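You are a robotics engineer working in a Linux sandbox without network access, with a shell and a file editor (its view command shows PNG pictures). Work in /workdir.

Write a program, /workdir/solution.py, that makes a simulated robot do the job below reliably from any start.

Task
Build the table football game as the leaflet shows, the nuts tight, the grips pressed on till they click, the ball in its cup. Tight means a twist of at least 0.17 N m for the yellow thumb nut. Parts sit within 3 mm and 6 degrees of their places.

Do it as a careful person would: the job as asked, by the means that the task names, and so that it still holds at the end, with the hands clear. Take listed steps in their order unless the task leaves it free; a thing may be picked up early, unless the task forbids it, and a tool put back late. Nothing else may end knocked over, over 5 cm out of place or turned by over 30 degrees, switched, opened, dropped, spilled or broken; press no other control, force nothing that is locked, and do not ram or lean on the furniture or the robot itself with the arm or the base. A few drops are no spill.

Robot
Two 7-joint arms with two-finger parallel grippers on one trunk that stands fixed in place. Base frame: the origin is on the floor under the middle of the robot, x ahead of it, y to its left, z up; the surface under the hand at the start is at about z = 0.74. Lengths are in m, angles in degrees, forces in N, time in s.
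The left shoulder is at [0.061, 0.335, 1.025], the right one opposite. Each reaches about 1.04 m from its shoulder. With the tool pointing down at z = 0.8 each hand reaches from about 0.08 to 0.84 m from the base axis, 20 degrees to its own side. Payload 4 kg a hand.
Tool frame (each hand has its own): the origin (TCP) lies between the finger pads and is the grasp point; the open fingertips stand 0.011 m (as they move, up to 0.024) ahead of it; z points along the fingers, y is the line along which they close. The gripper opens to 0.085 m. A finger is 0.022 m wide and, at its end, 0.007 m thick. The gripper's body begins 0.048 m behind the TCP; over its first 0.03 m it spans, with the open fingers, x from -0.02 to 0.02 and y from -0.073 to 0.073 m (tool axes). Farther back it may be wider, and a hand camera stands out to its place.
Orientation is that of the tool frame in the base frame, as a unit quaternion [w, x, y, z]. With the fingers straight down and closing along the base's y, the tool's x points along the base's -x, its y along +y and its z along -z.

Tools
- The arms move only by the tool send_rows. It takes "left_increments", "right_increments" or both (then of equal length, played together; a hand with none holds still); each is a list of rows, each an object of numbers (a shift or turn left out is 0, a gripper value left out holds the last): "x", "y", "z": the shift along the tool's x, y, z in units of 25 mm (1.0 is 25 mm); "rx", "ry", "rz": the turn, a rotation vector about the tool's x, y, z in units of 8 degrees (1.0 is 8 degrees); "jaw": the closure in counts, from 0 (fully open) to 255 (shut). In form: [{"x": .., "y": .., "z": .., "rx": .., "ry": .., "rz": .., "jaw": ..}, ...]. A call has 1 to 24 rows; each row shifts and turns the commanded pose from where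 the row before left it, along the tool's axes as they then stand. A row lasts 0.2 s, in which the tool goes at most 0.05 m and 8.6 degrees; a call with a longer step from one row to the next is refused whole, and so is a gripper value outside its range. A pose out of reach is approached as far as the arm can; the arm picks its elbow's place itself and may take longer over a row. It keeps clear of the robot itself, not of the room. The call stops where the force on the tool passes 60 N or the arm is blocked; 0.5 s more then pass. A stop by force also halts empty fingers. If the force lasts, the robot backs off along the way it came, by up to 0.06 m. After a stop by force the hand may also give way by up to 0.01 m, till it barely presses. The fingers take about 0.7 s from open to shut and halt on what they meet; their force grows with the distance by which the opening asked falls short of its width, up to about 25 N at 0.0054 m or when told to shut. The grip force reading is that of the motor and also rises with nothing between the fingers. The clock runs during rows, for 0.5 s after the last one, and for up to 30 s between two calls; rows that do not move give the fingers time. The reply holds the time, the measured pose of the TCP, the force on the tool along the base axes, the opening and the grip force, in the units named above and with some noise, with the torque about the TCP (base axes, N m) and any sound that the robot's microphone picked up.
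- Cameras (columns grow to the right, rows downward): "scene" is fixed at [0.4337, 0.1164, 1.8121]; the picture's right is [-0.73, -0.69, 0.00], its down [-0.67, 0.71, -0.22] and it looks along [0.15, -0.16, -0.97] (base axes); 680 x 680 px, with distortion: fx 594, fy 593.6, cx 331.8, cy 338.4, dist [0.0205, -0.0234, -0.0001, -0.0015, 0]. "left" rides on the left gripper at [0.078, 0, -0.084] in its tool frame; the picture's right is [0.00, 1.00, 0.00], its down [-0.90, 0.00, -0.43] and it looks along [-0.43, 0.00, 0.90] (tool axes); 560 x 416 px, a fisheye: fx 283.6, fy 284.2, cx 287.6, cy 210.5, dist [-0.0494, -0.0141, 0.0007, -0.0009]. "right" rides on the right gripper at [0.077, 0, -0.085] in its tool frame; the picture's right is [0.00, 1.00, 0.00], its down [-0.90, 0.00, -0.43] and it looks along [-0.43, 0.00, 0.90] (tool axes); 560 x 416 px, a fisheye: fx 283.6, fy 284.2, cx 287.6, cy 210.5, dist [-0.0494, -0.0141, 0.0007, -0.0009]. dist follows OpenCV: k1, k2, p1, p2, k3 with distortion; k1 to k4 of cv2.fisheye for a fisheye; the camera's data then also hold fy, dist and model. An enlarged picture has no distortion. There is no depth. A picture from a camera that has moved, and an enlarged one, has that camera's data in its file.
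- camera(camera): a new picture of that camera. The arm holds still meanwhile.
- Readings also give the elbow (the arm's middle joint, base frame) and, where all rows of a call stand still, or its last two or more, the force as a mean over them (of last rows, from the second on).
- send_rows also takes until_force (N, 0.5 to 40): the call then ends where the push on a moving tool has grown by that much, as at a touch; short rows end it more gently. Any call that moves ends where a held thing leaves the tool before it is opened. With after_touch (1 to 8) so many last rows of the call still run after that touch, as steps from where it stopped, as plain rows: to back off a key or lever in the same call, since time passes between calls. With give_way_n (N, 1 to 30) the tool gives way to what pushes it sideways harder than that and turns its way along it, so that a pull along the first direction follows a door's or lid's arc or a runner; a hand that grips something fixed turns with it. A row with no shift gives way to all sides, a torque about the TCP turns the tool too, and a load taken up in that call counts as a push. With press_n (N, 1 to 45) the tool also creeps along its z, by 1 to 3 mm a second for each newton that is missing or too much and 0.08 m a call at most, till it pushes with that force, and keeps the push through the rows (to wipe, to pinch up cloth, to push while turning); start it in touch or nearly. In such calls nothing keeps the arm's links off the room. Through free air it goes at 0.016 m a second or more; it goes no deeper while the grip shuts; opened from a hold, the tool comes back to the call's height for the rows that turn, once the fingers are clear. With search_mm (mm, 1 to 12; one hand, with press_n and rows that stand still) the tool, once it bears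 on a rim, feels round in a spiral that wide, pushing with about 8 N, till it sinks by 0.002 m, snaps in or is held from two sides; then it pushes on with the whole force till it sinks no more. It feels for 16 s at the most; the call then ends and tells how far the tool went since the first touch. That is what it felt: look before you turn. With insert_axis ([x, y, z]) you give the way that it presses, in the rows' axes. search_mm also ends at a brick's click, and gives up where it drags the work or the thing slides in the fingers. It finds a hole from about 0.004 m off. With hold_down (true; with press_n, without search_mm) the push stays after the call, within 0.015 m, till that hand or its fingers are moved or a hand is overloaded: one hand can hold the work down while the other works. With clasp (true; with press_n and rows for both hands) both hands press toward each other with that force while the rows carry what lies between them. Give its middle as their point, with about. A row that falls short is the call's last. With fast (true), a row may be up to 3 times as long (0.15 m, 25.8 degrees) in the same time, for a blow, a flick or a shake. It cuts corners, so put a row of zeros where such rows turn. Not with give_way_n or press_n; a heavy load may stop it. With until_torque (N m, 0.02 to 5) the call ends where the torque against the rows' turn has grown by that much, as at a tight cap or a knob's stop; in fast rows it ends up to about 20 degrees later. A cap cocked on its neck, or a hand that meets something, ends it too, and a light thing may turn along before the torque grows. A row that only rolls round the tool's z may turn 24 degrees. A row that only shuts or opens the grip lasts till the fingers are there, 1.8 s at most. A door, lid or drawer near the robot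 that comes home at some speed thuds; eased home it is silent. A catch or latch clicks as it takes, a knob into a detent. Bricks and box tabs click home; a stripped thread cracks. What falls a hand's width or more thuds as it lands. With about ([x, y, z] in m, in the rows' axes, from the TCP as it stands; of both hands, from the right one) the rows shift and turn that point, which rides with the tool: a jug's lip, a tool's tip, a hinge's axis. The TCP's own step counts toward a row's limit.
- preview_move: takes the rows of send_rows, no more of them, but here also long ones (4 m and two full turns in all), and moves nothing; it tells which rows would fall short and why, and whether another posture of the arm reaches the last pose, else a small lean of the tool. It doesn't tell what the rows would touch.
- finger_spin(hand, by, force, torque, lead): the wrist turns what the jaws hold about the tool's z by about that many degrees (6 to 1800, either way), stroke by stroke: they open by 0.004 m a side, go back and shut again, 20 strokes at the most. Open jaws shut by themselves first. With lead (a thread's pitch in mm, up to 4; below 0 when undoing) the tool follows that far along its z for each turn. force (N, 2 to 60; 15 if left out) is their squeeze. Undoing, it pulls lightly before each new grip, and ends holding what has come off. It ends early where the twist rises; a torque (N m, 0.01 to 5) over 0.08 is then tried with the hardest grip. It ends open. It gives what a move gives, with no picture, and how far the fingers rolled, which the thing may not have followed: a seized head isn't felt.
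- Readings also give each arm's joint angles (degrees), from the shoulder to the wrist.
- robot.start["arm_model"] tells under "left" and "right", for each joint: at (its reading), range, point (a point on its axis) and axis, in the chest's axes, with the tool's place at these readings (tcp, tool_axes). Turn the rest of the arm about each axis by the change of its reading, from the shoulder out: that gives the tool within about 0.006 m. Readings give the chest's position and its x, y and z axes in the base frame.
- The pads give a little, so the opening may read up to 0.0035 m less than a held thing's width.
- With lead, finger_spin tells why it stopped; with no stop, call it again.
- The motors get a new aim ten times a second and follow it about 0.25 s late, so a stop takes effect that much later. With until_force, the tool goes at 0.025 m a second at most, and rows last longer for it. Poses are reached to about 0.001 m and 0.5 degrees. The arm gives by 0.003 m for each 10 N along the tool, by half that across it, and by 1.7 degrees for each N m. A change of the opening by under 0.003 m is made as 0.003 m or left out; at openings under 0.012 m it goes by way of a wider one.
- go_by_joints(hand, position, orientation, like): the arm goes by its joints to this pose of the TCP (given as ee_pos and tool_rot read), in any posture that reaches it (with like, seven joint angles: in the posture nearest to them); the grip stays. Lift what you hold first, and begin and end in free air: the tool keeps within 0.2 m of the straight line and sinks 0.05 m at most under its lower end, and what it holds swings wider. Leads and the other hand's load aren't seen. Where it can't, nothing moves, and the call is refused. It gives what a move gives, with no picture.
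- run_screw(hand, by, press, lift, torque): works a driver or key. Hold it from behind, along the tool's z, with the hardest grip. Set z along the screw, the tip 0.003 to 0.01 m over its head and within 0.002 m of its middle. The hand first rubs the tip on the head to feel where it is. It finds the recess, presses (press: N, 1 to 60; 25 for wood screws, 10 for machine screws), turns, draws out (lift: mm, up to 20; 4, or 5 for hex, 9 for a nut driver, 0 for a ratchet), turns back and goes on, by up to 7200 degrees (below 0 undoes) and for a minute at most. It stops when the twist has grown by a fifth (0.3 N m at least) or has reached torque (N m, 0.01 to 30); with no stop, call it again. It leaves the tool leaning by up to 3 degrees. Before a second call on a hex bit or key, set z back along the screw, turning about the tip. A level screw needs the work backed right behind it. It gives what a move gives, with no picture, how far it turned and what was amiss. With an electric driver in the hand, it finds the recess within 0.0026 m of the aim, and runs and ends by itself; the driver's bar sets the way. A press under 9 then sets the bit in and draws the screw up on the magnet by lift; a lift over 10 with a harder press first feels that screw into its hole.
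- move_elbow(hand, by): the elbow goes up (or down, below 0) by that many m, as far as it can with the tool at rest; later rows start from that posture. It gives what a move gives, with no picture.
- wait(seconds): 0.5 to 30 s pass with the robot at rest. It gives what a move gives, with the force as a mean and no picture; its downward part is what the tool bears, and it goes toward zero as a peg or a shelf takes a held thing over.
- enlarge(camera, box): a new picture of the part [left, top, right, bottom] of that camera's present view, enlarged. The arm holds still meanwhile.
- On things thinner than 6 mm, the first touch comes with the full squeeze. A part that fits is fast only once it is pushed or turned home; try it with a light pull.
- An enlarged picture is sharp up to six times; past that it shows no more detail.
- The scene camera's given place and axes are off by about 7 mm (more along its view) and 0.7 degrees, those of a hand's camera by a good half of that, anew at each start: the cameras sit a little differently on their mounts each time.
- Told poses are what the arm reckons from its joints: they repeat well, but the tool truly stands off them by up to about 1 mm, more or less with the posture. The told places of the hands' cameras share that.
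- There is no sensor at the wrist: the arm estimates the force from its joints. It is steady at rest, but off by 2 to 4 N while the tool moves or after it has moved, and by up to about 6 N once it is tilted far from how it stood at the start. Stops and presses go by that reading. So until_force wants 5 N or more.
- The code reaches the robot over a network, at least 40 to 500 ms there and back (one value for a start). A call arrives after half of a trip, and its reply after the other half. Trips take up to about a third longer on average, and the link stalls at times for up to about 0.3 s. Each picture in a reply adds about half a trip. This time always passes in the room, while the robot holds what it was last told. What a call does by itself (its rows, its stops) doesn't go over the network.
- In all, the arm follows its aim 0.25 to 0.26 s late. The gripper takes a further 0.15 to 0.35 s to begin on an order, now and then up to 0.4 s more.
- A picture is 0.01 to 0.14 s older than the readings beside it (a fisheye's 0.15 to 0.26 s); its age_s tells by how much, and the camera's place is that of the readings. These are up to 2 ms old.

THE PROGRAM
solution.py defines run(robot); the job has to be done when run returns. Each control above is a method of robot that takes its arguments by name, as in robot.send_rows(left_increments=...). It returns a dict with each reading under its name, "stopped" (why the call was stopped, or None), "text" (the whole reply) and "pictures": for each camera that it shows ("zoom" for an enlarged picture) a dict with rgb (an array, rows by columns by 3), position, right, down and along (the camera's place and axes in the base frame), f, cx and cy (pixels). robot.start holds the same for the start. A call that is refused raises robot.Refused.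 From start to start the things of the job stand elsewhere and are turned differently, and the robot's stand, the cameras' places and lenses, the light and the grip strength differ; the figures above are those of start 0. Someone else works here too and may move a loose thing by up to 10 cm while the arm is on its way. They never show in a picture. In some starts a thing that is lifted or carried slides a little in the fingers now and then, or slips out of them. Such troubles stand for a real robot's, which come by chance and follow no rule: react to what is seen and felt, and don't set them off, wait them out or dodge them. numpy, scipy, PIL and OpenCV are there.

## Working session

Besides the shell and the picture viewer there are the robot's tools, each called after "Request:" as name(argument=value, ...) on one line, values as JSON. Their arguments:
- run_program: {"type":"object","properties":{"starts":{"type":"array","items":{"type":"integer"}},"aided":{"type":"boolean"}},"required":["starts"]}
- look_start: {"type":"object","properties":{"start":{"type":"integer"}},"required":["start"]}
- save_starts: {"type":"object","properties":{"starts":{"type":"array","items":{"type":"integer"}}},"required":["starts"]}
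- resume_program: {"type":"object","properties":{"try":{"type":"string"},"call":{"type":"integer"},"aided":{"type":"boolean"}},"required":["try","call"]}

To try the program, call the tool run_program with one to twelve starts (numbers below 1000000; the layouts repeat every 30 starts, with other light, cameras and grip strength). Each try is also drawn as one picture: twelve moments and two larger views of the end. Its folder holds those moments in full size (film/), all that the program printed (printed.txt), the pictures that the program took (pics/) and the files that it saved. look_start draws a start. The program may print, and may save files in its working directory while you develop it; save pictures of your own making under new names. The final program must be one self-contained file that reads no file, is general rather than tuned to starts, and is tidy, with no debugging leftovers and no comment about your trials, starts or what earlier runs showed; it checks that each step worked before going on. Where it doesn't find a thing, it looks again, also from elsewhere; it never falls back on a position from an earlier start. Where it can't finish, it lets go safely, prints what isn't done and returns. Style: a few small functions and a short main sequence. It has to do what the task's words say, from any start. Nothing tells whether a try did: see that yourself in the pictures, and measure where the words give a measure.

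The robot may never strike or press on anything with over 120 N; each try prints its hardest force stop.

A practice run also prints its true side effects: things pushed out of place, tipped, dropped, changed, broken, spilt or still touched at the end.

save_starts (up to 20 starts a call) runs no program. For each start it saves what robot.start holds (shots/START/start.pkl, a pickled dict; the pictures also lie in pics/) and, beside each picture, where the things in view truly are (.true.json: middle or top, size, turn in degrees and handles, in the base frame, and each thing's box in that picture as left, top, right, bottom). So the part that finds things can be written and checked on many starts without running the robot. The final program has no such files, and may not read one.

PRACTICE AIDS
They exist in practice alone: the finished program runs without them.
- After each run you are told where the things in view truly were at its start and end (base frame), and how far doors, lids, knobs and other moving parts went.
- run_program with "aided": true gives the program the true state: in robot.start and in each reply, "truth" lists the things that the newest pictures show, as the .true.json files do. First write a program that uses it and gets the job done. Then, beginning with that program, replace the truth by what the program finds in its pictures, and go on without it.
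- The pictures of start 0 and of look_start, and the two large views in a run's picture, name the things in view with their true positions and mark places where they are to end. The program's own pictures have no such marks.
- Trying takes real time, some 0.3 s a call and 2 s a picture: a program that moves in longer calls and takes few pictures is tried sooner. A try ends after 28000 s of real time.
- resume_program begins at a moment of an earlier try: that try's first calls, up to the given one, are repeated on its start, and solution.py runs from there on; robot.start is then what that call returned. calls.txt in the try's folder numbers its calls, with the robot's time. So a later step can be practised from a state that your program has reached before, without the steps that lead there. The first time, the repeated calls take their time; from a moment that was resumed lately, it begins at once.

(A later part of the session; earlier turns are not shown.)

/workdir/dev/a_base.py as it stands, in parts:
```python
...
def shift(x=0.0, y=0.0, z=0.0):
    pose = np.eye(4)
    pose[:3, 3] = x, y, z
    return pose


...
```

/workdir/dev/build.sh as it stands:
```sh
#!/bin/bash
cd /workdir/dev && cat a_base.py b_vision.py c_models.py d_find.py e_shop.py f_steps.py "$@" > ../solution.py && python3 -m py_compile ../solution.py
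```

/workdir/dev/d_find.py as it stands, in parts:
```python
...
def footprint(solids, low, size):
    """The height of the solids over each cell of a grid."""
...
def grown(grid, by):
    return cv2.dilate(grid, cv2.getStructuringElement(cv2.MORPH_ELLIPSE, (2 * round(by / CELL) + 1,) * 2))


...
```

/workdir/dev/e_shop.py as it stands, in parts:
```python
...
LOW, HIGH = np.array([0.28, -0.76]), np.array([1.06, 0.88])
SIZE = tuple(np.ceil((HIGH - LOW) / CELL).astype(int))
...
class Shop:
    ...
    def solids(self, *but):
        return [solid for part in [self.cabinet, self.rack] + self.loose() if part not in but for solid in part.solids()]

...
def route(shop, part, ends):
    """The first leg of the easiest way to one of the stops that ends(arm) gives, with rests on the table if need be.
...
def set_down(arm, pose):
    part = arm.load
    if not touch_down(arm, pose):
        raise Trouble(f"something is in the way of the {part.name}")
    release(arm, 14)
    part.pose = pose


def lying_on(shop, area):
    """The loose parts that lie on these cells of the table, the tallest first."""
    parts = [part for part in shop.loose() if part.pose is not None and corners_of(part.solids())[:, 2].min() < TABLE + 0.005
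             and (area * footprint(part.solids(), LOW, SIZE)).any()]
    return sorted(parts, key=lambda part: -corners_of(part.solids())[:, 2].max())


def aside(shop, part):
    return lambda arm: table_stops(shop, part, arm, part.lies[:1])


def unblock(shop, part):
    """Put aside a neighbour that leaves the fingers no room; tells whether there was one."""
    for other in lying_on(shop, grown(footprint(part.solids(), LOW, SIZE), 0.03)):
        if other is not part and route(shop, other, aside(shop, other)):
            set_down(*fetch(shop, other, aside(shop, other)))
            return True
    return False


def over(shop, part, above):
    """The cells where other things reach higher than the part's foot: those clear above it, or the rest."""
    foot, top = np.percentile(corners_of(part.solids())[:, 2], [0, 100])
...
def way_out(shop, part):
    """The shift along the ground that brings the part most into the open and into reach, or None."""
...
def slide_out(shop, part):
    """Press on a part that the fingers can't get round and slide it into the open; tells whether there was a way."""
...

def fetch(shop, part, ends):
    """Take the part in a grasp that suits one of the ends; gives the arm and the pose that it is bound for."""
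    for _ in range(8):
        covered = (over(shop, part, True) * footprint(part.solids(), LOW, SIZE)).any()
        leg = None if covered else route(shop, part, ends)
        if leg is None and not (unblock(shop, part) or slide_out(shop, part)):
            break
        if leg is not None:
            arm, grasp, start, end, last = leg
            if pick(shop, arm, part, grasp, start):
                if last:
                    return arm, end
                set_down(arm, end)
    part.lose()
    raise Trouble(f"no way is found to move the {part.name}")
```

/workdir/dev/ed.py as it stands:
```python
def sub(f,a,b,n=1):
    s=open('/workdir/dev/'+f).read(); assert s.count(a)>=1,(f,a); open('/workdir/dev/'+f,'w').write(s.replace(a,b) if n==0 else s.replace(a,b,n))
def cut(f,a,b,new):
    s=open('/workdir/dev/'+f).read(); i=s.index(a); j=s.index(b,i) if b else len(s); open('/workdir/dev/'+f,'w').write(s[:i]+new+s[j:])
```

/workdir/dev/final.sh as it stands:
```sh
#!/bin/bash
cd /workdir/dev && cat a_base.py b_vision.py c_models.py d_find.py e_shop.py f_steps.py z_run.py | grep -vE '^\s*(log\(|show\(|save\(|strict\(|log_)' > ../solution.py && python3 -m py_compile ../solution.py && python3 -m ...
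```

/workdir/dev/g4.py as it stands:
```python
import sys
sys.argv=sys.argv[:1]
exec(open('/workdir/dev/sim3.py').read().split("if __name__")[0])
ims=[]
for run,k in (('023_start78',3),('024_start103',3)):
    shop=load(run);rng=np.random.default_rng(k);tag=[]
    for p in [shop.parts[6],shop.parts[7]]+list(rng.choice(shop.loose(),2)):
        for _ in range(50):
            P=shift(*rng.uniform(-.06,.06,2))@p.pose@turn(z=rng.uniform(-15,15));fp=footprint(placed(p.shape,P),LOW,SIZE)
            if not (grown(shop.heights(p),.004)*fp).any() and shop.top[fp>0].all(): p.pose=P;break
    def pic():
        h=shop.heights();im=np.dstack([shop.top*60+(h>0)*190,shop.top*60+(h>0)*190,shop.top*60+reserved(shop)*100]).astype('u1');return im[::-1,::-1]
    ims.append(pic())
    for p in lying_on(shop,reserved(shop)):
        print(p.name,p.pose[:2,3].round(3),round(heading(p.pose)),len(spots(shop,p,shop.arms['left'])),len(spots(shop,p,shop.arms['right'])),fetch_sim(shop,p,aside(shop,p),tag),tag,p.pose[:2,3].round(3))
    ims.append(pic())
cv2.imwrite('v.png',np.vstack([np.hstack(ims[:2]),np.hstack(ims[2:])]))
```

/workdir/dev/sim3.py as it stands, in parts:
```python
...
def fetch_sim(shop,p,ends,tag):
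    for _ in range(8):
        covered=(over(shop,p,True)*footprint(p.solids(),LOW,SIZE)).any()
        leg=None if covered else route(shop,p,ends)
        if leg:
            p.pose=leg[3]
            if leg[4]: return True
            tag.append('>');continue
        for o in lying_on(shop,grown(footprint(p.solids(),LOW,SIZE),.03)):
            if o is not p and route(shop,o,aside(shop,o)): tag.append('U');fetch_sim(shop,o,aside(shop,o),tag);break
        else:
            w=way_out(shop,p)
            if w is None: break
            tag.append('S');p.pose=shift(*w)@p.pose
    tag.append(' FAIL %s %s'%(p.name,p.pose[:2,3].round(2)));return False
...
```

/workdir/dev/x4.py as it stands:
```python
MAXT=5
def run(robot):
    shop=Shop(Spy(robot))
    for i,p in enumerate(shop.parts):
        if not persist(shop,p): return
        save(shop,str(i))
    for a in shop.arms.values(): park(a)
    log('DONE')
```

View /workdir/dev/v.png

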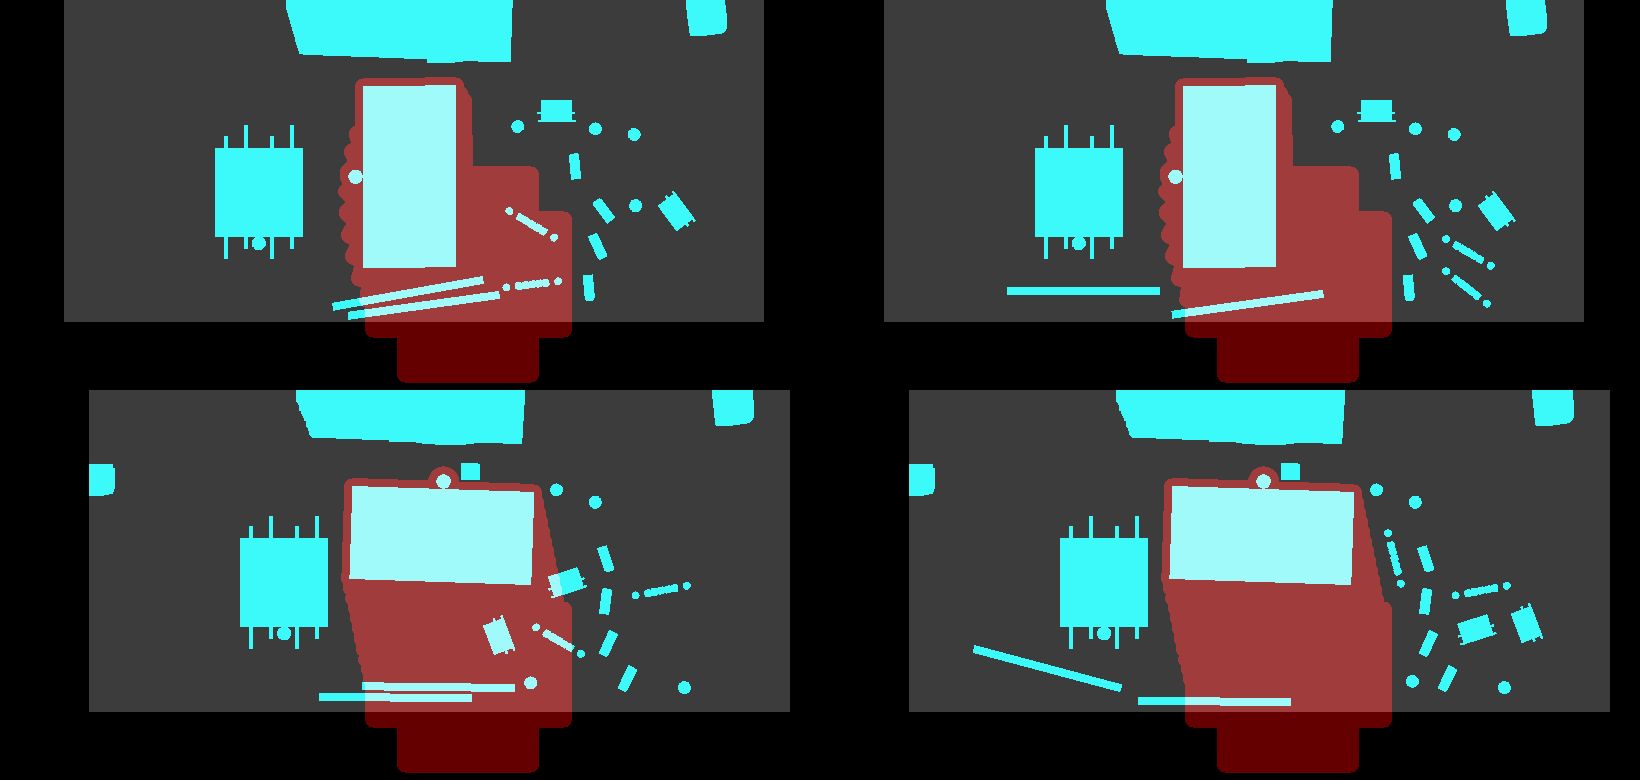

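```bash
cd /workdir/dev; python3 - <<'E'
from ed import *
sub('e_shop.py','''def unblock(shop, part):
    """Put aside a neighbour that leaves the fingers no room; tells whether there was one."""
    for other in lying_on(shop, grown(footprint(part.solids(), LOW, SIZE), 0.03)):
        if other is not part and route(shop, other, aside(shop, other)):
            set_down(*fetch(shop, other, aside(shop, other)))
            return True
    return False


''','')
sub('e_shop.py','''def fetch(shop, part, ends):''','''def unblock(shop, part):
    """Make room for the fingers: put a neighbour aside, or slide it or the part away; tells whether there was a way."""
    others = [other for other in lying_on(shop, grown(footprint(part.solids(), LOW, SIZE), 0.03)) if other is not part]
    for other in others:
        if route(shop, other, aside(shop, other)):
            set_down(*fetch(shop, other, aside(shop, other)))
            return True
    return any(slide_out(shop, thing) for thing in [part] + others)


def fetch(shop, part, ends):''')
sub('e_shop.py','not (unblock(shop, part) or slide_out(shop, part))','not unblock(shop, part)')
sub('sim3.py','''            w=way_out(shop,p)
            if w is None: break
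            tag.append('S');p.pose=shift(*w)@p.pose''','''            for o in [p]+[o for o in lying_on(shop,grown(footprint(p.solids(),LOW,SIZE),.03)) if o is not p]:
                w=way_out(shop,o)
                if w is not None: break
            if w is None: break
            tag.append('S');o.pose=shift(*w)@o.pose''')
E
python3 g4.py; cat s1.txt; (python3 sim.py $(seq 15 29) > s2.txt 2>&1 &)
```

```text
red score bar [ 0.61  -0.185] -121 8 8 True [] [ 0.554 -0.418]
blue score bar [ 0.49  -0.186] 97 8 8 True [] [ 0.484 -0.414]
top rail [0.448 0.031] 98 8 8 True ['S', 'S'] [0.49 0.42]
top rail [0.484 0.063] 100 8 8 True ['S', 'S'] [0.588 0.23 ]
red goal [ 0.674 -0.253] 18 8 8 True [] [ 0.58  -0.432]
blue goal [ 0.566 -0.119] 111 8 8 True [] [ 0.59  -0.534]
blue score bar [ 0.558 -0.238] -121 8 8 True [] [ 0.722 -0.27 ]
thumb nut [ 0.473 -0.183] 15 8 8 True [] [ 0.476 -0.306]
top rail [0.444 0.088] 89 8 8 True ['S', 'S'] [0.45 0.33]
top rail [0.497 0.002] 89 8 8 True ['S', 'S'] [0.648 0.466]
0 33s | y-87 goal30/30w61>0/0w61 nut15/15>0/0 nut15/15>0/0 grip15/15 grip15/15
1 31s | y-87 goal30/30w61>0/0w61 nut15/15>0/0 grip15/15 grip15/15
2 21s | y-93 nut15/15>0/0 grip15/15
3 28s clr:goal0/0w74 | y-93 nut15/15>0/0 nut15/15>0/0 b1.0
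```

```bash
cd /workdir/dev; sleep 400; cat s1.txt s2.txt | cut -c1-170; ./build.sh dbg.py x4.py
```

```text
0 33s | y-87 goal30/30w61>0/0w61 nut15/15>0/0 nut15/15>0/0 grip15/15 grip15/15
1 31s | y-87 goal30/30w61>0/0w61 nut15/15>0/0 grip15/15 grip15/15
2 21s | y-93 nut15/15>0/0 grip15/15
3 28s clr:goal0/0w74 | y-93 nut15/15>0/0 nut15/15>0/0 b1.0
4 30s clr:grip15/15 | y-87 goal15/15w42 nut15/15>0/0 nut15/15>0/0 grip15/15
5 25s clr:goal0/0w42 | y-87 goal15/15w42 nut15/15>0/0 nut15/15>0/0 grip15/15 grip15/15
6 23s clr:goal0/0w42 | y-93 nut15/15>0/0 nut15/15>0/0 b1.0 grip15/15
7 24s | y-93 grip15/15 b1.0
8 15s | y-87 goal30/30w61>0/0w61 grip15/15 bar15/15
9 23s clr:goal0/0w42 | y93 nut15/15>0/0 nut15/15>0/0 grip15/15
10 20s | y-93 nut15/15>0/0 nut15/15>0/0 grip15/15
11 19s clr:goal0/0w42 clr:bar15/15 | y-93 goal15/15w42 b1.0
12 22s clr:goal0/0w42 | y-87 goal15/15w42 nut15/15>0/0 grip15/15
13 18s clr:goal0/0w74 clr:goal0/0w42 | y93 nut15/15>0/0 grip15/15
14 21s clr:goal0/0w74 clr:goal0/0w42 | y-93 nut15/15>0/0 nut15/15>0/0 grip15/15
15 29s clr:goal0/0w74 | y-93 nut15/15>0/0 nut15/15>0/0 b1.0
16 27s | y-87 goal30/30w42>0/0w61 nut15/15>0/0 grip15/15 grip15/15
17 23s clr:goal0/0w42 | y93 nut15/15>0/0 grip15/15 grip15/15 bar21/21
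18 27s | y87 goal15/15w74>0/0w61 nut15/15>0/0 grip15/15
19 24s clr:goal0/0w74 | y-93 goal30/30w42>0/0w61 nut15/15>0/0 b1.0
20 24s | y-87 goal15/15w61 grip15/15 grip15/15
21 22s | y93 goal15/15w42 nut15/15>0/0 grip15/15
22 13s | y-93 goal15/15w42 grip15/15
23 27s | y-93 goal30/30w74>0/0w61 nut15/15>0/0 nut15/15>0/0 nut15/15>0/0 b1.0
24 23s clr:goal0/0w74 clr:rail30/30 | y93 goal15/15w61 nut15/15>0/0 grip15/15>0/0 grip15/15
25 17s | y-87 goal30/30w42>0/0w61 grip15/15
26 27s | y-93 goal0/0w42 nut15/15>0/0 grip15/15 grip15/15
27 21s clr:goal0/0w42 | y-93 nut15/15>0/0 nut15/15>0/0 b1.0
28 18s clr:goal0/0w74 clr:nut15/15 | y-87 nut15/15>0/0 grip15/15
29 16s clr:goal0/0w74 | y-87 nut15/15>0/0 grip15/15
```

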